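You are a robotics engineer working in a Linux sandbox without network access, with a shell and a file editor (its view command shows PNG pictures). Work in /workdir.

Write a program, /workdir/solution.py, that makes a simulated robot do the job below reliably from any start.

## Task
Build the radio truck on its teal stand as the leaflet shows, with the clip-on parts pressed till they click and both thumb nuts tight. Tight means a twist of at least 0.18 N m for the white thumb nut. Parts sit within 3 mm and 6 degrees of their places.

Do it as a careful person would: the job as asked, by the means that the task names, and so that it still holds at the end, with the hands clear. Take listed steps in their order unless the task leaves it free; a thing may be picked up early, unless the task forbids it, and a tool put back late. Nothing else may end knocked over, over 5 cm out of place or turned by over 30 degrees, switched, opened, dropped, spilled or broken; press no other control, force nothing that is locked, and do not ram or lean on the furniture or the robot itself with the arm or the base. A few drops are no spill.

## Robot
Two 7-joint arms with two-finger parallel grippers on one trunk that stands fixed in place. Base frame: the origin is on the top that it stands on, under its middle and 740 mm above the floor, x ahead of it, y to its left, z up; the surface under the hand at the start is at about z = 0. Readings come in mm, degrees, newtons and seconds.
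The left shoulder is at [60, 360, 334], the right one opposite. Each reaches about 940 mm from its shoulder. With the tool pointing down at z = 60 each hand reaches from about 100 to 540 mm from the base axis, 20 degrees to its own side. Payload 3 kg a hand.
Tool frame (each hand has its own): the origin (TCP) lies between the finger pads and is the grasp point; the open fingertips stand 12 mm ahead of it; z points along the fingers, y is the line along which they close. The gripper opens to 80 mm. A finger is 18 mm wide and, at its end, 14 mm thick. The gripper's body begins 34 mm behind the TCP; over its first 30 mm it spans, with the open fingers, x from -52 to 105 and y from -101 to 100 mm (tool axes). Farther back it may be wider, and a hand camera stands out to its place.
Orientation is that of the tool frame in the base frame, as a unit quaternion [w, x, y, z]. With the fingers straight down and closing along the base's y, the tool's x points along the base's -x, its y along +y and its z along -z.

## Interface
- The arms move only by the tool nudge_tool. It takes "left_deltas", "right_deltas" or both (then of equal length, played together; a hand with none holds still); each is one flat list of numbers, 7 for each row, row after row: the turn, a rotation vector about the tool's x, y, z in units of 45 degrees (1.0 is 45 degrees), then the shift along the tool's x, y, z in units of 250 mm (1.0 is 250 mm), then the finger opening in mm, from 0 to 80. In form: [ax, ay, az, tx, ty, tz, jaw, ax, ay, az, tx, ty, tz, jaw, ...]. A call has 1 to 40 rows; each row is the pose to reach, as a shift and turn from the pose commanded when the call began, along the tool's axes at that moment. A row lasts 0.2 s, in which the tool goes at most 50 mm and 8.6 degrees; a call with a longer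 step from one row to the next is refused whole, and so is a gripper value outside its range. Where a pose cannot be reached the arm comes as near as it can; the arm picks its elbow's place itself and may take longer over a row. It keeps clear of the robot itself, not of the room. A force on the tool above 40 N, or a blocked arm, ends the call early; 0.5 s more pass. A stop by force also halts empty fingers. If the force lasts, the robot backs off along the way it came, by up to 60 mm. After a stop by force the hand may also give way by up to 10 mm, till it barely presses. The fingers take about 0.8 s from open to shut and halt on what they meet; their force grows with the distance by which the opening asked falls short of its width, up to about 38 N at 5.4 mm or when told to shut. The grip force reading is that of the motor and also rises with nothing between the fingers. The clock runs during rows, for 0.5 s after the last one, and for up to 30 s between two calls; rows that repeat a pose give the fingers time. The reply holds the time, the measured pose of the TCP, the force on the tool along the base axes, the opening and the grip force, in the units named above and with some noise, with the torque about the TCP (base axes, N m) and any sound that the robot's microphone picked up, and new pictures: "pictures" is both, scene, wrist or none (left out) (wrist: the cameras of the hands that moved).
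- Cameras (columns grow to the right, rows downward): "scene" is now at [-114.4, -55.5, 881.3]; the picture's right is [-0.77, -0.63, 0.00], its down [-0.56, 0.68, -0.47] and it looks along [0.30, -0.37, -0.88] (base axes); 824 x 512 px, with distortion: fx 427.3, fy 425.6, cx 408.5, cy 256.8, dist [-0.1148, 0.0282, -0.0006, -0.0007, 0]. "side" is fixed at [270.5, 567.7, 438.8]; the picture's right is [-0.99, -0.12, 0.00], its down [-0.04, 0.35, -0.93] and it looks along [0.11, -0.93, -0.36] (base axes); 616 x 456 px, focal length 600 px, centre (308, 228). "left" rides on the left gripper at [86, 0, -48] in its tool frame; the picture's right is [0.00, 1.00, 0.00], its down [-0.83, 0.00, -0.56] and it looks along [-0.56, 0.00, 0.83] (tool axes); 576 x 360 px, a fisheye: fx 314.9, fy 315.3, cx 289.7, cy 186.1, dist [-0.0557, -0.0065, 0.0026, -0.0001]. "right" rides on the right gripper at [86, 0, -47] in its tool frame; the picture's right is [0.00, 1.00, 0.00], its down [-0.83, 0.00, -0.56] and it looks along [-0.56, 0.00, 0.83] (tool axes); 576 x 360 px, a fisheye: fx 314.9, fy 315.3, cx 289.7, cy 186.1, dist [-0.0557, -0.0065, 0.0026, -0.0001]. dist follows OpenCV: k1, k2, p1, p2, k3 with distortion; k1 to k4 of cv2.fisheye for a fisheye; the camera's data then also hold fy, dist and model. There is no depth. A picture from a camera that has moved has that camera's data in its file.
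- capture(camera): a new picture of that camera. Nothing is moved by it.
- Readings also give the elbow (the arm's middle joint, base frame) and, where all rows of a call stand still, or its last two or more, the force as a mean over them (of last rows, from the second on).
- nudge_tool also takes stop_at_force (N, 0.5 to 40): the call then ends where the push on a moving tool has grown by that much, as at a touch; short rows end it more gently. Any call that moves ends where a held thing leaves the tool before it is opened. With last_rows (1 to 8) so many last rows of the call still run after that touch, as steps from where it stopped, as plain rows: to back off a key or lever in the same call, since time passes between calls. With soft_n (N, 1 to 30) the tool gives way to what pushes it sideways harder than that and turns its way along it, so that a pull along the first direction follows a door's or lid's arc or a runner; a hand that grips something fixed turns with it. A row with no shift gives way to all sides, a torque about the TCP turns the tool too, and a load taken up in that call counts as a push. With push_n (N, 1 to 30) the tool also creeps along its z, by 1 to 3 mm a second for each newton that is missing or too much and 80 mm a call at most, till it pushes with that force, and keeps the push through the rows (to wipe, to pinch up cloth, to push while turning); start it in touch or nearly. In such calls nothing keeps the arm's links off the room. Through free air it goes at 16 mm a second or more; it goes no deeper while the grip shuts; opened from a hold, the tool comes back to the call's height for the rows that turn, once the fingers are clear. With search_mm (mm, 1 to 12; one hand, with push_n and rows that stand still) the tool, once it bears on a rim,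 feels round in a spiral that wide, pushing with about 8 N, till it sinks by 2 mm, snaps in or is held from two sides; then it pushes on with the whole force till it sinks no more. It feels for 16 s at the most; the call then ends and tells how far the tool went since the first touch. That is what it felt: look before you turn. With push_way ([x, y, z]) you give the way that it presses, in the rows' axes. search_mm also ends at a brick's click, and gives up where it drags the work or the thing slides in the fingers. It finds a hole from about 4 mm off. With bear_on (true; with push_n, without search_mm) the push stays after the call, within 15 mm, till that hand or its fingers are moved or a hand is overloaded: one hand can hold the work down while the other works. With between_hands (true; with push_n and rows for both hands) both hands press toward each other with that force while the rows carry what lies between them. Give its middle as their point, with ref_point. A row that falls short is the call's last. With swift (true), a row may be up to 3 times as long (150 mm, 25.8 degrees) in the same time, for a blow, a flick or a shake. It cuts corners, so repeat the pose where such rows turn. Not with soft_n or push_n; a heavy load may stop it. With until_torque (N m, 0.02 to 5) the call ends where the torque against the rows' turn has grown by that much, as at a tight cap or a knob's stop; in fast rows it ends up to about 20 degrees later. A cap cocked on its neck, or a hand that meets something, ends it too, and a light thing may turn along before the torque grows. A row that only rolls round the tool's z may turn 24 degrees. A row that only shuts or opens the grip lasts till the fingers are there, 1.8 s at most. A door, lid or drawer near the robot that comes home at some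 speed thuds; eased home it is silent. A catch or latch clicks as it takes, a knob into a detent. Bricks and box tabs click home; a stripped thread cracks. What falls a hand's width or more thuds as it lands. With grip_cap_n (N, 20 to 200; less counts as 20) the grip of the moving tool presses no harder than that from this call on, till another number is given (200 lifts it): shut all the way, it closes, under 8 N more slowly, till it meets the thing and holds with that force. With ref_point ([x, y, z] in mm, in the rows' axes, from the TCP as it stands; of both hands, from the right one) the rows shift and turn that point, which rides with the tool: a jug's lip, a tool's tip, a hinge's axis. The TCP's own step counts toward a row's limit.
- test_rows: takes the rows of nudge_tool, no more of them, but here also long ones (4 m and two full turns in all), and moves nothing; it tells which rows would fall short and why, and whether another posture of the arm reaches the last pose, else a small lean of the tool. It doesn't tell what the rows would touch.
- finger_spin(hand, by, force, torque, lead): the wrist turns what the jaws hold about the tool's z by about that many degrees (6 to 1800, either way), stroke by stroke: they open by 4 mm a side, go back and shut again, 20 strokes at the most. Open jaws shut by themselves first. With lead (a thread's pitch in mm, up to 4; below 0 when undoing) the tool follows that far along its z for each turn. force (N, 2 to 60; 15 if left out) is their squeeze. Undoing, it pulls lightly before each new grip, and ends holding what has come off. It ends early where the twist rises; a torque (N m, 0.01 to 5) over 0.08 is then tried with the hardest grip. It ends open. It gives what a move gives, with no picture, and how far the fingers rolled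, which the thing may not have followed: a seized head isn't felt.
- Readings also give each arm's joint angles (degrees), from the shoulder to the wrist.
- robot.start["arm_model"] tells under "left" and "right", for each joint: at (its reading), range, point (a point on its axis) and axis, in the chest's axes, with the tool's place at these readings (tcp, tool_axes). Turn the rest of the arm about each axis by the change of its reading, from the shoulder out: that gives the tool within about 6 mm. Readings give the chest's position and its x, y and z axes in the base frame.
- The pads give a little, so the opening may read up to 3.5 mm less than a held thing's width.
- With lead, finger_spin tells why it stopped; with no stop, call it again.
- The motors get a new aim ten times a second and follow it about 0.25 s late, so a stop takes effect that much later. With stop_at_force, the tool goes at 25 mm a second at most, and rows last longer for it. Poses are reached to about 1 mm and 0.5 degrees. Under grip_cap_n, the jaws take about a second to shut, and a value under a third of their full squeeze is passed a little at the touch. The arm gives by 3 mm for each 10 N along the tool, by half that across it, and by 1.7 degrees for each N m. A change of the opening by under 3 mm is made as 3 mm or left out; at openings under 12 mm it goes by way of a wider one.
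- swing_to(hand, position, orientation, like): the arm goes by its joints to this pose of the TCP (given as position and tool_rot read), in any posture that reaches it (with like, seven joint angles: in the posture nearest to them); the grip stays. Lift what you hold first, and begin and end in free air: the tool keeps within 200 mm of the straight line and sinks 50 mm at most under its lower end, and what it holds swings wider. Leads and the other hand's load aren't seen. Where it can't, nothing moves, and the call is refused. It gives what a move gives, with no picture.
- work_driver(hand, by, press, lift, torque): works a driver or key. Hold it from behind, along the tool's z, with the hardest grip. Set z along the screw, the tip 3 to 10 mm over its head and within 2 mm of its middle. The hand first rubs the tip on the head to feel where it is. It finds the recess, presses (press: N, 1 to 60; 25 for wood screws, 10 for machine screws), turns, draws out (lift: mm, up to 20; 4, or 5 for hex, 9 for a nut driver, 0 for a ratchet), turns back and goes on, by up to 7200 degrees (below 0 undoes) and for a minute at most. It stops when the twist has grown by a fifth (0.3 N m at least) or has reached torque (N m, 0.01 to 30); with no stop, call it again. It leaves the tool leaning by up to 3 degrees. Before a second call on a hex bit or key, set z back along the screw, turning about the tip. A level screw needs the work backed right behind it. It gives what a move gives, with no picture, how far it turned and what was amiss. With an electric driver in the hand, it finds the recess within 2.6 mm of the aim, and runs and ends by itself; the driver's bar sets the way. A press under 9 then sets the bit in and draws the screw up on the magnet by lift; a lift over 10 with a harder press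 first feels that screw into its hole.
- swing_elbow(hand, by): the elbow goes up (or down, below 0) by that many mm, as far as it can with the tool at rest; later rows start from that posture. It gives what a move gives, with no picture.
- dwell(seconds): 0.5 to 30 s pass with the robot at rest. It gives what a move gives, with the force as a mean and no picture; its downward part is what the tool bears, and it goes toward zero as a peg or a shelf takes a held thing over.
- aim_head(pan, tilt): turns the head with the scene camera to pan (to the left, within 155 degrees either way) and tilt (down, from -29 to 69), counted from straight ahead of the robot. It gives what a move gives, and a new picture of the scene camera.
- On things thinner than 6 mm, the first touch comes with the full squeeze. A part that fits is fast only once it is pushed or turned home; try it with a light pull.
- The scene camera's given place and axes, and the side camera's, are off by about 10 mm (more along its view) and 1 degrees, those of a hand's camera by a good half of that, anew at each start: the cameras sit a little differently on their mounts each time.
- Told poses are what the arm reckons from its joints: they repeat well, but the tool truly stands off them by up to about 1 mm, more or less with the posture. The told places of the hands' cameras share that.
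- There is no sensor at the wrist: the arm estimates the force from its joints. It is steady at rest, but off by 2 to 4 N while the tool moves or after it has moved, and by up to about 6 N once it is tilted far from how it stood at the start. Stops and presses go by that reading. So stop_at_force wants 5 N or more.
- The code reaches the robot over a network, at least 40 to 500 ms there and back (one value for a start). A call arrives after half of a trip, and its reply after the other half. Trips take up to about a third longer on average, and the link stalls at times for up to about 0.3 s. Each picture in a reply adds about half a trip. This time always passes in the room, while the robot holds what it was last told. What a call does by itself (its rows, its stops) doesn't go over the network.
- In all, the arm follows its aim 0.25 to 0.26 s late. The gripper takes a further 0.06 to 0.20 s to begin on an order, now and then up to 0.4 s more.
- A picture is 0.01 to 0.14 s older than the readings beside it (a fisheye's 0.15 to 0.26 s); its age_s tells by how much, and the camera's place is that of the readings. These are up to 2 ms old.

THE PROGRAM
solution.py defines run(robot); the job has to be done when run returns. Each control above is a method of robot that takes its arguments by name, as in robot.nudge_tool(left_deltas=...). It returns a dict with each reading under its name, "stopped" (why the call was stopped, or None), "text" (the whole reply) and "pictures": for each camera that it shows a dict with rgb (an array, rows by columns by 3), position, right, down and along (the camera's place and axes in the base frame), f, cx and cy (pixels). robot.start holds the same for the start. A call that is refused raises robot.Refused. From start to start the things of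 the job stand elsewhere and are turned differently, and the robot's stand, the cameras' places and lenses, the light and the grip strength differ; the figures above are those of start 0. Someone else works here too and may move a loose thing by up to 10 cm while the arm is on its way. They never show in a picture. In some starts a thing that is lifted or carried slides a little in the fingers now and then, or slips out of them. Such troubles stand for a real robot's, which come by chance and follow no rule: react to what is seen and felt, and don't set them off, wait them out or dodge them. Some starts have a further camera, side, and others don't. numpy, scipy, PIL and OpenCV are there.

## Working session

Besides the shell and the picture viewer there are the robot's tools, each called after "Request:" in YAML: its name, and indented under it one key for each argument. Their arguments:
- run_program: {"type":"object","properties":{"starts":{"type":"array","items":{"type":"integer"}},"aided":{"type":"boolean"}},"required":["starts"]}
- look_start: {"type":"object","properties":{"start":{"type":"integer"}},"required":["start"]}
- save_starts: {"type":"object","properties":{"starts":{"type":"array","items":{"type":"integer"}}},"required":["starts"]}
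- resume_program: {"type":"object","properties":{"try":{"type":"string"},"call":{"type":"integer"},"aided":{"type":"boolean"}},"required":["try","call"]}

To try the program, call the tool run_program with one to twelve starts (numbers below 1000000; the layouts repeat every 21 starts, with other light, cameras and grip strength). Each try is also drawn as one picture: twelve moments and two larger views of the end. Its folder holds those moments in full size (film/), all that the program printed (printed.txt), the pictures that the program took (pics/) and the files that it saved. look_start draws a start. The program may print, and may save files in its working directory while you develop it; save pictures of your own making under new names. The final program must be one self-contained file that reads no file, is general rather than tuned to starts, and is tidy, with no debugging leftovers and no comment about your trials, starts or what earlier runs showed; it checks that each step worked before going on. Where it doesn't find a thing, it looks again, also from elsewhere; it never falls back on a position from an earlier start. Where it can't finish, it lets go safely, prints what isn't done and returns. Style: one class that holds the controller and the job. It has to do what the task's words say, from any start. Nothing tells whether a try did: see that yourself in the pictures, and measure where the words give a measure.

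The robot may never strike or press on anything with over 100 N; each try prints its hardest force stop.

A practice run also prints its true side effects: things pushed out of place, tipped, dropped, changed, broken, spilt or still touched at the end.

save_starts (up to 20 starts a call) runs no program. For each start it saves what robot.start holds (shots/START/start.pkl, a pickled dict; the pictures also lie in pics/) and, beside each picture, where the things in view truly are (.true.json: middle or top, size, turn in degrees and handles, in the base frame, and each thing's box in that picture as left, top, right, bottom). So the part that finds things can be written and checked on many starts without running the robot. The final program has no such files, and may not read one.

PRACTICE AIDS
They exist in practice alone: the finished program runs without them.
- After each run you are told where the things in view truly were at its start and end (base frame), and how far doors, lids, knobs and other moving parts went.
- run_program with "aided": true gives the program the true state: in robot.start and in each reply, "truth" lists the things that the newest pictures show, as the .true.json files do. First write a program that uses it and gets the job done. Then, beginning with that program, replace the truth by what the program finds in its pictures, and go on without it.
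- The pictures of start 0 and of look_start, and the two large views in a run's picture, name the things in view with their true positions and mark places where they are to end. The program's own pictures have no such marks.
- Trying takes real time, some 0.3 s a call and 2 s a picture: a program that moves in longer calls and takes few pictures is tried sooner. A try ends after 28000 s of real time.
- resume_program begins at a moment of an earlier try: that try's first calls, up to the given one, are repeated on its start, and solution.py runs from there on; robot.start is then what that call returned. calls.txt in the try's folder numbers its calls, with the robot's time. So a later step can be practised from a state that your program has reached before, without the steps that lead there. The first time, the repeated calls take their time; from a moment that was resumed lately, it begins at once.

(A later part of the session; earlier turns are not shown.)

View /workdir/m1.png

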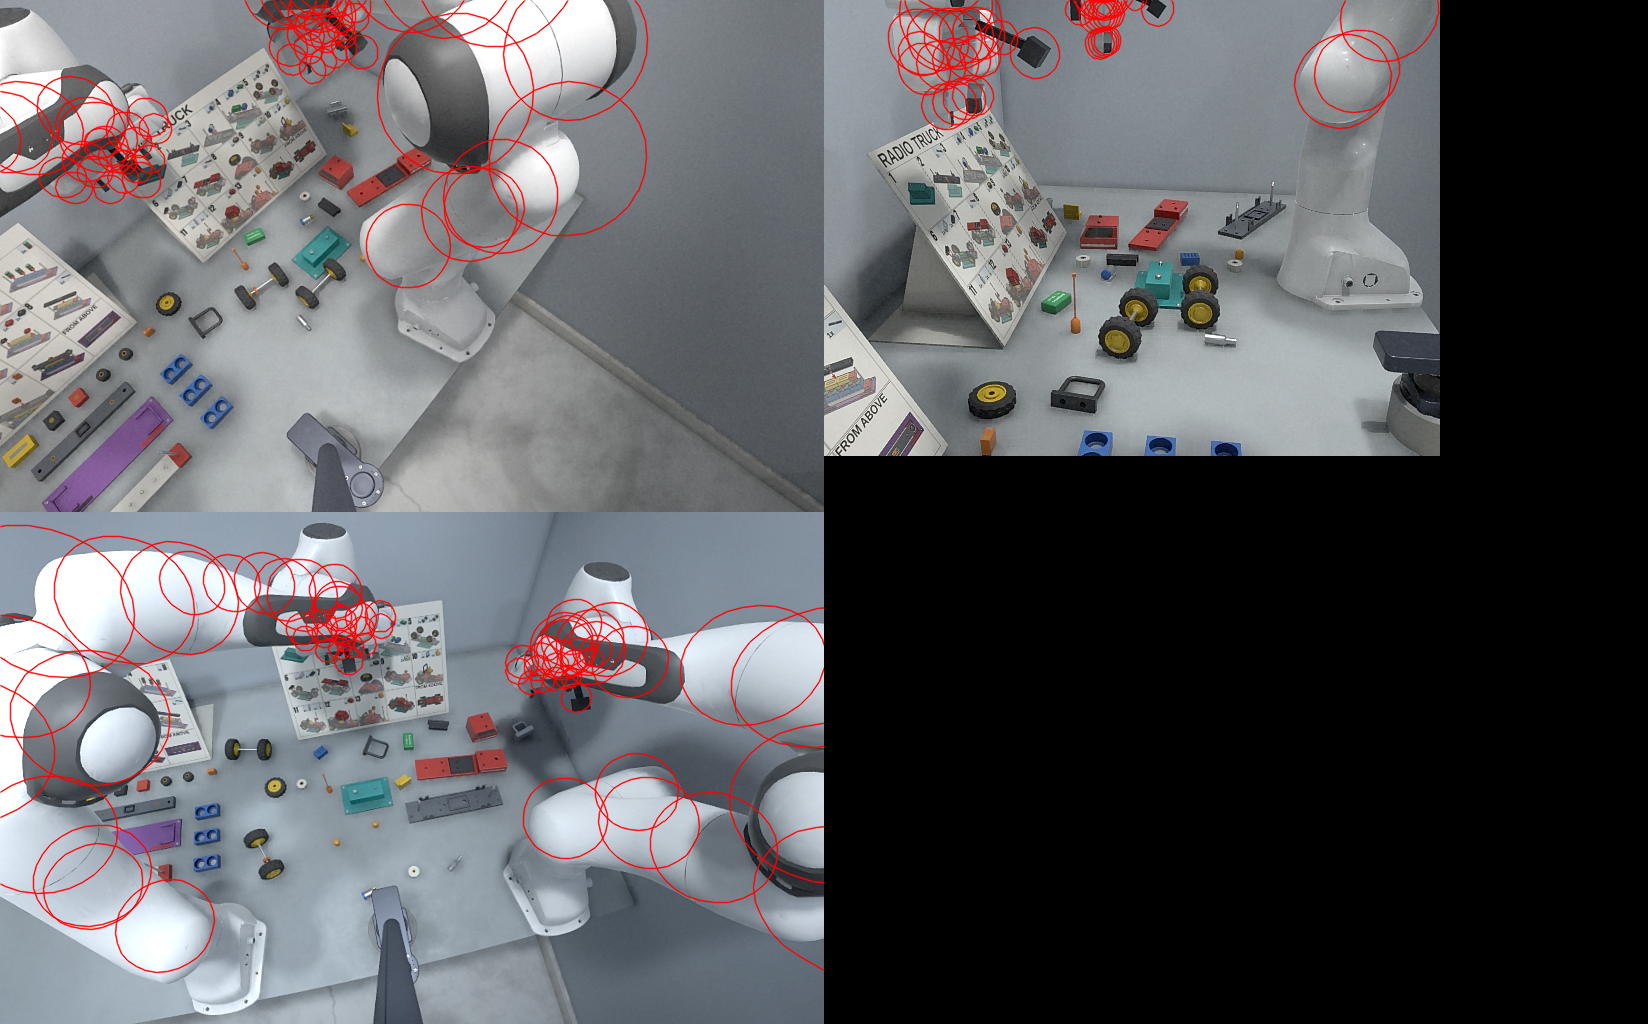

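```bash
cd /workdir; ls; wc -l src/*.py dev/*.py; cat build.sh
```

```text
build.sh
dev
m.png
m1.png
m2.png
m3.png
m4.png
pics
runs
shots
solution.py
src
start0
  158 src/10_geo.py
  100 src/20_parts.py
  176 src/30_vision.py
  107 src/40_kin.py
   52 dev/base.py
   41 dev/cam.py
   17 dev/crop.py
   42 dev/data.py
   96 dev/ex.py
  127 dev/geo.py
   41 dev/kin.py
   16 dev/lay.py
   19 dev/leaf.py
   71 dev/models.py
  541 dev/sol.py
   21 dev/t_b.py
   10 dev/t_c2.py
    9 dev/t_c3.py
   30 dev/t_fit.py
   10 dev/t_fit2.py
    9 dev/t_fit3.py
   14 dev/t_hand.py
    5 dev/t_j.py
   11 dev/t_kin.py
   22 dev/t_lay.py
   18 dev/t_s.py
   14 dev/t_stand.py
   11 dev/t_v.py
 1788 total
#!/bin/bash
cat /workdir/src/[0-9]*.py > /workdir/dev/sol.py
```

```bash
cd /workdir; cat src/10_geo.py src/20_parts.py
```

```text
"""Builds the radio truck on its stand. Lengths are in mm, angles in degrees, forces in N."""
from types import SimpleNamespace as Record

import cv2
import numpy as np
from numpy.linalg import inv, norm
from scipy.optimize import least_squares
from scipy.spatial import ConvexHull
from scipy.spatial.transform import Rotation


# ---------------------------------------------------------------- frames and solids

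def shift(x=0.0, y=0.0, z=0.0):
    frame = np.eye(4)
    frame[:3, 3] = x, y, z
    return frame


def twist(vector):
    """The frame for a shift and a rotation vector."""
    frame = shift(*vector[:3])
    frame[:3, :3] = cv2.Rodrigues(np.radians(np.array(vector[3:6], float)))[0]
    return frame


def untwist(frame):
    return np.r_[frame[:3, 3], Rotation.from_matrix(frame[:3, :3]).as_rotvec(degrees=True)]


def turn(axis, angle):
    return twist([0, 0, 0] + [angle * (name == axis) for name in "xyz"])


def moved(frame, step):
    """The frame after a shift and a turn about its own origin, both along the base axes."""
    result = twist(step) @ shift(*-frame[:3, 3]) @ frame
    result[:3, 3] += frame[:3, 3]
    return result


def apply(frame, points):
    return np.asarray(points, float) @ frame[:3, :3].T + frame[:3, 3]


def unit(vectors):
    return vectors / (norm(vectors, axis=-1, keepdims=True) + 1e-12)


def apart(one, other):
    """Distance and angle between two frames."""
    step = untwist(inv(one) @ other)
    return norm(step[:3]), norm(step[3:])


def box(x0, x1, y0, y1, z0, z1, colour):
    return np.array([[x, y, z] for x in (x0, x1) for y in (y0, y1) for z in (z0, z1)], float), colour


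def slab(outline, y0, y1, colour):
    return np.array([[x, y, z] for x, z in outline for y in (y0, y1)], float), colour


def rod(start, end, radius, colour, end_radius=None):
    start, end = np.array(start, float), np.array(end, float)
    along = unit(end - start)
    across = unit(np.cross(along, [1, 0, 0] if abs(along[0]) < 0.9 else [0, 1, 0]))
    sides = 16 if radius < 8 else 28
    angles = np.arange(sides) * 2 * np.pi / sides
    ring = np.outer(np.cos(angles), across) + np.outer(np.sin(angles), np.cross(along, across))
    ring *= 1 + 3.3 / sides ** 2
    return np.vstack([start + radius * ring, end + (end_radius or radius) * ring]), colour


def peg(x, y, z0, z1, radius, colour, end_radius=None):
    return rod((x, y, z0), (x, y, z1), radius, colour, end_radius)


def disc(y0, y1, z, radius, colour, end_radius=None):
    return rod((0, y0, z), (0, y1, z), radius, colour, end_radius)


def make_shape(solids, spacing=1.5):
    """Face planes, points along the outer edges and points over the skin of a union of convex solids."""
    planes, edges, skin = [], [], []
    for index, (corners, _) in enumerate(solids):
        hull = ConvexHull(corners)
        faces = hull.equations
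        planes.append(faces[np.unique(faces.round(4) + 0.0, axis=0, return_index=True)[1]])
        for face, neighbours in enumerate(hull.neighbors):
            a, b, c = corners[hull.simplices[face]]
            count = int(max(norm(b - a), norm(c - a), norm(c - b)) / 2.0) + 1
            u, v = np.nonzero(np.add.outer(np.arange(count + 1), np.arange(count + 1)) <= count)
            skin.append(a + np.outer(u / count, b - a) + np.outer(v / count, c - a))
            for opposite, other in enumerate(neighbours):
                if other > face and faces[face, :3] @ faces[other, :3] < 0.9999:
                    start, end = corners[np.delete(hull.simplices[face], opposite)]
                    count = max(1, round(norm(end - start) / spacing))
                    rest = np.r_[unit(end - start), faces[face, :3], faces[other, :3], index]
                    points = start + np.outer((np.arange(count) + 0.5) / count, end - start)
                    edges.append(np.c_[points, np.tile(rest, (count, 1))])
    shape = Record(planes=np.vstack(planes), first=np.cumsum([0] + [len(p) for p in planes[:-1]]),
                   colours=np.array([colour for _, colour in solids]), corners=np.vstack([c for c, _ in solids]))
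    edges, skin = np.vstack(edges), np.vstack(skin)
    points, left, right, owner = edges[:, :3], edges[:, 6:9], edges[:, 9:12], edges[:, 12].astype(int)
    inside = depths(shape, points)
    inside[np.arange(len(points)), owner] = 1
    keep = inside.min(1) > -0.05
    alike = shape.colours[owner][:, None] == shape.colours
    for one, other in ((left, right), (right, left)):
        flush = ((depths(shape, points + 0.3 * other - 0.1 * one) < 0) & alike).any(1)
        keep &= ~(flush & (depths(shape, points + 0.3 * other + 0.2 * one).min(1) > 0))
    shape.edges, shape.tangents, shape.left, shape.right = points[keep], edges[keep, 3:6], left[keep], right[keep]
    shape.sharp = (shape.left * shape.right).sum(1) < 0.85
    skin = skin[np.unique((skin / 2.5).round(), axis=0, return_index=True)[1]]
    shape.skin = skin[depths(shape, skin).min(1) > -0.5]
    shape.middle = (shape.corners.min(0) + shape.corners.max(0)) / 2
    shape.radius = norm(shape.corners - shape.middle, axis=1).max()
    return shape


def depths(shape, points):
    """For each point and solid, how far the point is outside (below 0: inside)."""
    return np.maximum.reduceat(points @ shape.planes[:, :3].T + shape.planes[:, 3], shape.first, axis=1)


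def cast(shape, origins, ways):
    """For each ray and solid, how far along the ray it enters and leaves."""
    slope = (ways @ shape.planes[:, :3].T).astype(np.float32)
    slope[abs(slope) < 1e-7] = 1e-7
    reach = -(np.atleast_2d(origins) @ shape.planes[:, :3].T + shape.planes[:, 3]).astype(np.float32) / slope
    return (np.maximum.reduceat(np.where(slope < 0, reach, -1e9), shape.first, axis=1),
            np.minimum.reduceat(np.where(slope > 0, reach, 1e9), shape.first, axis=1))


def hidden(shape, frame, points, eye):
    """Which points the shape, standing at the frame, hides from the eye."""
    points, eye = apply(inv(frame), points), apply(inv(frame), eye)
    ways = unit(eye - points)
    near = np.flatnonzero(norm(np.cross(shape.middle - eye, ways), axis=1) < shape.radius)
    result = np.zeros(len(points), bool)
    if len(near):
        enter, leave = cast(shape, points[near], ways[near])
        before = enter < norm(eye - points[near], axis=1)[:, None]
        result[near] = ((leave - np.maximum(enter, 0) > 0.4) & before).any(1)
    return result


def outline(shape, frame, eye, most=700):
    """Points and directions (base frame) of the edges that the shape shows to the eye."""
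    ways = apply(inv(frame), eye) - shape.edges
    left, right = (ways * shape.left).sum(1) > 0, (ways * shape.right).sum(1) > 0
    shown = np.flatnonzero((left ^ right) | (left & right & shape.sharp))
    shown = shown[np.unique(np.linspace(0, len(shown) - 1, most).astype(int))]
    points = apply(frame, shape.edges[shown])
    free = ~hidden(shape, frame, points, eye)
    return points[free], shape.tangents[shown[free]] @ frame[:3, :3].T


# ---------------------------------------------------------------- the kit (x to the truck's front, z up)

BOTH = (-1, 1)


def stud(x, y, z, colour="grey"):
    return peg(x, y, z, z + 3.6, 2.9, colour)


def hoop(x, y, z0, z1, radius, colour):
    """Two legs and a top bar with rounded corners."""
    solids = [rod((x, 4 - y, z1), (x, y - 4, z1), radius, colour)]
    for s in BOTH:
        solids += [peg(x, s * y, z0, z1 - 4, radius, colour),
                   rod((x, s * (y + 0.2), z1 - 4.8), (x, s * (y - 4.8), z1 + 0.2), radius, colour)]
    return solids


def sockets(y):
    return [peg(0, s * y, -0.1, 1, 3.1, "hole") for s in BOTH]


def stand_solids():
    return ([box(-59.7, 59.7, -39.8, 39.8, 0, 5.6, "teal"), box(-41.7, 41.7, -18.8, 18.8, 5.6, 33, "teal"),
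             peg(-25, 0, 33, 39.8, 4.9, "metal"), peg(25, 0, 33, 39.8, 2.9, "metal")]
            + [peg(s * 53, t * 33, 5.6, 6.6, 2.7, "metal") for s in BOTH for t in BOTH])


def chassis_solids():
    solids = [box(-117.9, 117.9, -25.9, 25.9, 0, 8, "grey"), peg(-25, 0, -0.1, 8.1, 5.3, "hole"),
              peg(25, 0, -0.1, 8.1, 3.3, "hole")]
    for s in BOTH:
        solids += [peg(s * 90, 0, 8, 64.5, 2.9, "metal"), stud(-57.6, s * 7, 8), stud(37, s * 9, 8),
                   box(-60, 60, s * 23.1, s * 25.9, 8, 12, "grey"), box(-36, 16.5, s * 14.3, s * 17, 8, 13, "grey"),
                   box(s * 23.8 - 9.7, s * 26.3 - 9.7, -17, 17, 8, 13, "grey")]
        for t in BOTH:
            solids += [stud(s * 110, t * 12, 8)]
            solids += [box(s * 72 + u * 3.4, s * 72 + u * 12, t * 23.1, t * 25.9, 8, 27.8, "grey") for u in BOTH]
    return solids


def body_solids():
    solids = [box(-115.6, 113.4, -27.7, 27.7, 5, 13.8, "red"), box(-30.8, 32.8, -23.6, 23.6, 13.8, 15.5, "black"),
              box(41, 113.4, -27.7, 27.7, 13.8, 31, "red"), peg(-90, 0, 0, 13.9, 3.6, "hole"),
              peg(90, 0, 0, 31.1, 3.6, "hole")]
    for s in BOTH:
        solids += [stud(-48, s * 12, 13.8), stud(-9.6, s * 9, 15.5), stud(53.2, s * 16, 31)]
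    return solids


def axle_solids(geared):
    solids = [disc(-27, 27, 0, 3, "metal")] + [disc(14.4, 19.2, 0, 8.5, "orange")] * geared
    for s in BOTH:
        solids += [disc(s * 35, s * 51.2, 0, 27.6, "black"), disc(s * 32.1, s * 35, 0, 23.9, "black", 27.6),
                   disc(s * 51.2, s * 54, 0, 27.6, "black", 23.9), disc(s * 31.8, s * 54.3, 0, 16.9, "yellow"),
                   disc(s * 26.8, s * 32, 0, 3.2, "yellow", 9.2)]
    return solids


SOLIDS = {
    "stand": stand_solids(),
    "chassis": chassis_solids(),
    "motor": [box(-8.8, 8.8, -13, 13, 0, 4.8, "metal"), disc(-7.8, 11.6, 11.2, 8.4, "metal"),
              disc(-12.8, -7.8, 11.2, 8.4, "blue"), disc(12.4, 19.6, 11.2, 5.4, "brass")],
    "battery": [box(-22.6, 22.6, -13.1, 13.1, 0.4, 16.2, "green")],
    "receiver": [box(-10.8, 10.8, -15.8, 15.8, 0, 16, "blue")]
                + [box(-7.2, 7.2, y - 1.1, y + 1.1, 15, 16.2, "hole") for y in (-9, -3, 3, 9)] + sockets(9),
    "geared axle": axle_solids(True),
    "plain axle": axle_solids(False),
    "bumper": [box(-8, 8, -26, 26, 0, 12, "black"), box(-16.3, -8, -28.8, 28.8, 0, 12.6, "black")]
              + [box(-16.7, -15, s * 15.7, s * 26.3, 2.5, 9, "red") for s in BOTH] + sockets(12),
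    "bull bar": [box(-8, 8, -25.9, 25.9, 0, 8, "metal"), box(8, 16.8, -28.6, 28.6, 0, 12.5, "metal")]
                + hoop(12.8, 17.1, 12.5, 35.3, 2.5, "metal") + sockets(12),
    "body": body_solids(),
    "spare wheel": [peg(0, 0, 3, 15, 26.8, "black"), peg(0, 0, 0, 3, 24, "black", 26.8),
                    peg(0, 0, 15, 17.9, 26.8, "black", 24), peg(0, 0, -0.1, 18.1, 16.4, "yellow"),
                    peg(0, 0, -0.2, 18.2, 3.6, "hole")],
    "nut": [peg(0, 0, 0, 13.6, 12.9, "white"), peg(0, 0, -0.1, 13.7, 4.9, "brass"), peg(0, 0, -0.2, 13.8, 3.1, "hole")],
    "roll bar": [box(-8.8, 8.8, -26.8, 26.8, 0, 7.9, "black")] + hoop(0, 22, 7.9, 55, 3.3, "black") + sockets(12),
    "seat": [box(-12.9, 12.9, -16.9, 16.9, 0, 11.6, "yellow"),
             slab([(-12.5, 11.6), (-5, 11.6), (-8.8, 32), (-14.9, 32)], -16.6, 16.6, "yellow")] + sockets(9),
    "exhaust": [peg(0, 0, 0, 26.4, 7, "metal"), peg(0, 0, 26.4, 28.8, 7, "metal", 4.1), peg(0, 0, 28.8, 41.9, 4.1, "metal"),
                peg(0, 0, -0.1, 1, 3.1, "hole")],
    "aerial": [peg(0, 0, 0, 17.4, 6.9, "orange"), peg(0, 0, 17.4, 82.6, 1.3, "orange"), peg(0, 0, 82.6, 91.2, 2.9, "orange")],
    "cab": [slab([(-34.7, 0), (34.7, 0), (34.7, 22.5), (23.2, 48.3), (-34.7, 48.3)], -26.8, 26.8, "red")]
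           + [stud(0, s * 15.8, 48.3) for s in BOTH],
    "beacon": [peg(0, 0, 0, 12, 7.3, "amber"), peg(0, 0, 12, 15.4, 7.3, "amber", 6)],
}


def finger_solids(opening):
    """The fingers in the tool frame, a little oversize, as they block the hand camera's view."""
    solids = []
    for s in BOTH:
        y0, y1 = s * (opening / 2 - 1.5), s * (opening / 2 + 15.5)
        solids += [box(-10.5, 10.5, y0, y1, -8, 13.5, "hand"),
                   (np.vstack([box(-11, 11, y0, y1, -6, -5, "")[0], box(-13, 13, y0, y1 + s * 18, -36, -22, "")[0]]), "hand")]
    return solids
```

```bash
cd /workdir; cat src/30_vision.py src/40_kin.py
```

```text
# ---------------------------------------------------------------- pictures

def make_view(picture, correction):
    """A picture with its lens and its camera's frame, as told and as corrected."""
    told = shift(*picture["position"])
    u, _, v = np.linalg.svd(np.array([picture["right"], picture["down"], picture["along"]], float).T)
    told[:3, :3] = u @ v
    rgb = np.asarray(picture["rgb"])
    smooth = cv2.GaussianBlur(rgb.astype(np.float32), (0, 0), 0.6)
    return Record(rgb=rgb, smooth=smooth, told=told, frame=told @ correction, blockers=[], fields={},
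                  focal=np.array([picture["f"], picture.get("fy", picture["f"])]),
                  centre=np.array([picture["cx"], picture["cy"]]), bend=np.array(picture["dist"], float))


def bent(view, angle):
    k, square = view.bend, angle * angle
    return 1 + square * (k[0] + square * (k[1] + square * (k[2] + square * k[3])))


def project(view, points):
    """Pixels of points in a hand camera's fisheye picture."""
    local = (points - view.frame[:3, 3]) @ view.frame[:3, :3]
    radius = np.hypot(local[..., 0], local[..., 1]) + 1e-9
    angle = np.minimum(np.arctan2(radius, local[..., 2]), 1.45)
    return local[..., :2] * (angle * bent(view, angle) / radius)[..., None] * view.focal + view.centre


def rays(view, pixels):
    flat = (np.asarray(pixels, float) - view.centre) / view.focal
    radius = norm(flat, axis=-1) + 1e-9
    angle = radius
    for _ in range(10):
        angle = radius / bent(view, angle)
    local = np.concatenate([flat * (np.sin(angle) / radius)[..., None], np.cos(angle)[..., None]], -1)
    return local @ view.frame[:3, :3].T


def on_level(view, pixels, height):
    ways = rays(view, pixels)
    return view.frame[:3, 3] + ways * ((height - view.frame[2, 3]) / ways[..., 2:])


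def in_picture(view, pixels, margin=3):
    height, width = view.rgb.shape[:2]
    x, y = abs(pixels[..., 0] - width / 2), abs(pixels[..., 1] - height / 2)
    return (x < width / 2 - margin) & (y < height / 2 - margin) & (x * x + y * y < (0.545 * width - margin) ** 2)


def sample(image, pixels):
    pixels = np.asarray(pixels, np.float32)
    flat = pixels.reshape(-1, pixels.shape[-2], 2)
    values = cv2.remap(image, flat[..., 0], flat[..., 1], cv2.INTER_LINEAR, borderMode=cv2.BORDER_REPLICATE)
    return values.reshape(pixels.shape[:-1] + image.shape[2:])


def seen_edges(view, shape, frame, others=(), most=700):
    """The shape's edges that this picture shows past the fingers and the other (shape, frame) pairs."""
    eye = view.frame[:3, 3]
    points, tangents = outline(shape, frame, eye, most)
    keep = np.flatnonzero(in_picture(view, project(view, points), 5))
    for other, place in list(view.blockers) + list(others):
        keep = keep[~hidden(other, place, points[keep], eye)]
    return points[keep], tangents[keep]


def find_edges(view, points, tangents, reach):
    """For each edge point: pixels to the picture's nearest edge, how sure that is, and pixels per mm of motion."""
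    pixels = project(view, points)
    along = unit(project(view, points + 0.1 * tangents) - pixels)
    across = along[:, ::-1] * [-1, 1]
    gain = np.stack([((project(view, points + 0.05 * way) - pixels) * across).sum(1) / 0.05 for way in np.eye(3)], 1)
    steps = np.arange(-reach - 1, reach + 1.01, 0.5)
    line = pixels[:, None] + across[:, None] * steps[:, None]
    profile = sum(sample(view.smooth, line + k * along[:, None]) for k in (-1.2, 0, 1.2)) / 3
    slope = norm(profile[:, 2:] - profile[:, :-2], axis=2)
    middle = slope[:, 1:-1]
    merit = np.sqrt(middle) * (middle >= slope[:, :-2]) * (middle >= slope[:, 2:]) * np.exp(-(steps[2:-2] / reach) ** 2)
    best, rows = merit.argmax(1) + 1, np.arange(len(points))
    before, peak, after = slope[rows, best - 1], slope[rows, best], slope[rows, best + 1]
    offset = steps[best + 1] + 0.25 * (before - after) / np.minimum(before - 2 * peak + after, -1e-6)
    found = (merit.max(1) > 0) & in_picture(view, pixels, reach + 2)
    return np.where(found, offset, 0), found * peak ** 2 / (peak ** 2 + 49), gain


def robust_step(slopes, offsets, weights, stiffness, pull, reach):
    """Least-squares step that discounts stray edges and is held back by a prior."""
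    step = np.zeros(slopes.shape[1])
    for _ in range(6):
        weight = weights / (1 + ((offsets - slopes @ step) / max(0.5, reach / 4)) ** 2) ** 2
        step = np.linalg.solve(slopes.T @ (slopes * weight[:, None]) + stiffness,
                               slopes.T @ (weight * offsets) + stiffness @ pull)
    return step


def fit(views, members, frame, spread, axes=np.eye(3), others=(), reaches=(5, 3, 2, 2, 1.5)):
    """Moves a rigid group of (shape, offset) members till its edges lie on the pictures' edges.

    spread says how far the frame may be off, in shifts along and turns about the given axes."""
    basis = np.kron(np.eye(2), axes)
    stiffness = 3 * basis @ np.diag(np.array(spread, float) ** -2) @ basis.T
    start, edges = frame, []
    for index, reach in enumerate(reaches):
        if index % 2 == 0:
            edges = []
            for view in views:
                for shape, offset in members:
                    rest = [(s, frame @ o) for s, o in members if o is not offset] + list(others)
                    points, tangents = seen_edges(view, shape, frame @ offset, rest)
                    if len(points):
                        edges.append((view, apply(inv(frame), points), tangents @ frame[:3, :3]))
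        if not edges:
            return frame
        rows = []
        for view, points, tangents in edges:
            points = apply(frame, points)
            offsets, weights, gain = find_edges(view, points, tangents @ frame[:3, :3].T, reach)
            rows.append(np.c_[gain, np.radians(np.cross(points - frame[:3, 3], gain)), offsets, weights])
        rows = np.vstack(rows)
        pull = np.r_[start[:3, 3] - frame[:3, 3], untwist(start @ inv(frame))[3:]]
        frame = moved(frame, robust_step(rows[:, :6], rows[:, 6], rows[:, 7], stiffness, pull, reach))
    return frame


def edge_field(image, floor=1.5):
    """Per pixel, how surely a thin edge passes, as a vector at twice the angle of its normal."""
    dx, dy = cv2.Sobel(image, cv2.CV_32F, 1, 0, scale=1 / 8), cv2.Sobel(image, cv2.CV_32F, 0, 1, scale=1 / 8)
    mix = np.full((1, 3), 1 / 3, np.float32)
    xx, yy, xy = (cv2.GaussianBlur(cv2.transform(a * b, mix), (0, 0), 0.7) for a, b in ((dx, dx), (dy, dy), (dx, dy)))
    vectors = cv2.merge([xx - yy, 2 * xy])
    energy = cv2.magnitude(xx - yy, 2 * xy) + 1e-6
    slope = np.sqrt(energy)
    ridge = np.maximum(slope - 0.8 * cv2.GaussianBlur(slope, (0, 0), 3), 0) ** 2
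    noise = max(0.5, floor * float(np.median(slope[::3, ::3]))) ** 2
    return vectors * (ridge / (ridge + noise) / energy)[..., None]


def field_of(view, blur=0.0):
    if blur not in view.fields:
        view.fields[blur] = cv2.GaussianBlur(field_of(view), (0, 0), blur) if blur else edge_field(view.smooth)
    return view.fields[blur]


def edge_support(view, points, tangents, blur=0.0, shifts=np.zeros((1, 3))):
    """For each shift and edge point, how well the picture bears that edge out (-1 to 1)."""
    along = unit(project(view, points + 0.1 * tangents) - project(view, points))
    wanted = np.c_[along[:, 1] ** 2 - along[:, 0] ** 2, -2 * along[:, 0] * along[:, 1]].astype(np.float32)
    pixels = project(view, points + shifts[:, None])
    return np.einsum("spk,pk->sp", sample(field_of(view, blur), pixels), wanted) * in_picture(view, pixels)


def support(views, shape, frame, others=()):
    """The share of the shape's visible edges that the pictures bear out, and how many points that rests on."""
    values = [edge_support(view, *edges)[0] for view in views
              for edges in [seen_edges(view, shape, frame, others, 400)] if len(edges[0])]
    return (float(np.concatenate(values).mean()), sum(map(len, values))) if values else (0.0, 0)


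def search(views, shape, frame, span, turns, others=(), step=1.5):
    """The best fitting frame among level shifts within the span and the given turns about the vertical."""
    line = np.arange(-span, span + 0.01, step)
    shifts = np.array([[x, y, 0] for x in line for y in line])
    middle = shift(*apply(frame, shape.middle))
    best = -np.inf, frame
    for angle in turns:
        place = middle @ turn("z", angle) @ inv(middle) @ frame
        total = np.zeros(len(shifts))
        for view in views:
            points, tangents = seen_edges(view, shape, place, others, 220)
            if len(points):
                blur = round(0.9 * step * view.focal[0] / norm(middle[:3, 3] - view.frame[:3, 3])) / 2
                total += edge_support(view, points, tangents, blur, shifts).sum(1) / (len(points) + 20)
        if total.max() > best[0]:
            best = total.max(), shift(*shifts[total.argmax()]) @ place
    return best[1]


# ---------------------------------------------------------------- arm kinematics

DOWN = np.diag([-1.0, 1.0, -1.0, 1.0])


def make_chain(start, hand):
    model = start["arm_model"][hand]
    axes, chest = np.array(start["chest axes"], float).T, np.array(start["chest position"], float)
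    tool = shift(*(axes @ model["tcp"] + chest))
    tool[:3, :3] = Rotation.from_matrix(axes @ np.array(model["tool_axes"]).T).as_matrix()
    ways = unit(np.array(model["axis"]) @ axes.T)
    cross = np.array([np.cross(np.eye(3), way) for way in ways])
    return Record(at=np.array(model["at"]), limits=np.array(model["range"], float), axes=ways, tool=tool,
                  points=np.array(model["point"]) @ axes.T + chest, cross=cross, square=cross @ cross)


def links(chain, joints):
    """For each posture, how each link has moved from the model's posture."""
    angles = np.radians(np.atleast_2d(joints) - chain.at)[:, :, None, None]
    turns = np.eye(3) + np.sin(angles) * chain.cross + (1 - np.cos(angles)) * chain.square
    frames = np.zeros(turns.shape[:2] + (4, 4))
    frames[..., :3, :3], frames[..., 3, 3] = turns, 1
    frames[..., :3, 3] = chain.points - (turns @ chain.points[:, :, None])[..., 0]
    for joint in range(1, 7):
        frames[:, joint] = frames[:, joint - 1] @ frames[:, joint]
    return frames


def tool_of(chain, joints):
    return links(chain, joints)[:, 6] @ chain.tool


def solve(chain, goals, joints, like=None, rounds=30, margin=3):
    """Joint angles for each goal from those given, drawn toward a posture if asked, and the miss in mm."""
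    goals = np.reshape(goals, (-1, 4, 4))
    joints = np.array(np.broadcast_to(joints, (len(goals), 7)), float)
    for left in range(rounds, 0, -1):
        frames = links(chain, joints)
        tools = frames[:, 6] @ chain.tool
        ways = (frames[..., :3, :3] @ chain.axes[:, :, None])[..., 0]
        points = (frames[..., :3, :3] @ chain.points[:, :, None])[..., 0] + frames[..., :3, 3]
        slopes = np.concatenate([np.cross(ways, tools[:, None, :3, 3] - points) / 300, ways], 2)
        turns = Rotation.from_matrix(goals[:, :3, :3] @ tools[:, :3, :3].transpose(0, 2, 1)).as_rotvec()
        error = np.c_[(goals[:, :3, 3] - tools[:, :3, 3]) / 300, turns]
        pull = np.zeros_like(joints)
        if like is not None and left > 8:
            pull = np.radians(like - joints) * [0.06, 0.06, 0.6, 0.06, 0.09, 0.06, 0.02]
        normal = slopes.transpose(0, 2, 1) @ slopes + (0.02 if left > 8 else 1e-4) * np.eye(6)
        rest = error - (pull[:, None] @ slopes)[:, 0]
        step = pull + (slopes @ np.linalg.solve(normal, rest[..., None]))[..., 0]
        step *= np.minimum(1, 0.5 / (abs(step).max(1) + 1e-9))[:, None]
        joints = np.clip(joints + np.degrees(step), chain.limits[:, 0] + margin, chain.limits[:, 1] - margin)
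    return joints, 300 * norm(error, axis=1)


def upright_posture(chain, goals):
    """A posture with the elbow up that is near each goal."""
    goals = np.reshape(goals, (-1, 4, 4))
    wrist = goals[:, :3, 3] - 207 * goals[:, :3, 2] - chain.points[1]
    bearing = np.degrees(np.arctan2(wrist[:, 1], wrist[:, 0]))
    x, y = goals[:, :3, 0], goals[:, :3, 1]
    heading = np.degrees(np.arctan2(-x[:, 1] - y[:, 0], y[:, 1] - x[:, 0]))
    joints = np.tile([0.0, 10, 0, 125, 0, 40, 0], (len(goals), 1))
    joints[:, 0] = chain.axes[0, 2] * bearing
    joints[:, 6] = (chain.axes[0, 2] * (bearing - heading) + 225) % 360 - 225
    return joints


def arm_balls(chain):
    """Balls that cover the arm in the model's posture: link, centre and radius."""
    _, shoulder, upper, elbow, _, wrist, flange = chain.points
    fore = chain.axes[4] * np.sign(chain.axes[4] @ (wrist - elbow))
    balls = [(0, shoulder + s * 68 * chain.axes[1], 62) for s in BOTH]
    balls += [(1, shoulder + share * (upper - shoulder), 62) for share in (0.3, 0.6)] + [(2, upper, 62)]
    balls += [(2, elbow + s * 62 * chain.axes[3], 60) for s in BOTH]
    balls += [(3, wrist - back * fore, 62) for back in (370, 300, 235)]
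    balls += [(4, wrist - back * fore + 80 * chain.axes[5], radius) for back, radius in ((150, 42), (75, 42), (0, 50))]
    balls += [(5, wrist, 57), (5, wrist + 35 * chain.axes[5], 50), (5, flange, 54)]
    hand = [(0, 0, -155, 48), (0, 0, -120, 46), (92, 0, -64, 27), (55, 0, -80, 18), (-40, 0, -62, 24)]
    hand += [(0, y, z, radius) for y in (-80, -40, 0, 40, 80) for z, radius in ((-54, 25), (-80, 31))]
    hand += [(0, y, -10, 24) for y in (-42, -14, 14, 42)]
    balls += [(6, apply(chain.tool, ball[:3]), ball[3]) for ball in hand]
    link, centre, radius = map(np.array, zip(*balls))
    return Record(link=link, centre=centre, radius=radius.astype(float))


def ball_centres(chain, balls, joints):
    frames = links(chain, joints)[:, balls.link]
    return (frames[..., :3, :3] @ balls.centre[:, :, None])[..., 0] + frames[..., :3, 3]


def between(start, end, shares):
    """Frames along the straight way from one frame to another."""
    step = untwist(inv(start) @ end)
    return np.array([start @ twist(step * share) for share in shares])


def follow(chain, joints, frames):
    """The postures that the arm takes along these frames when it moves its joints least, and the worst miss."""
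    postures, worst = [], 0
    for frame in frames:
        joints, miss = solve(chain, frame, joints, rounds=4)
        postures.append(joints[0])
        worst = max(worst, miss[0])
    return np.array(postures), worst
```

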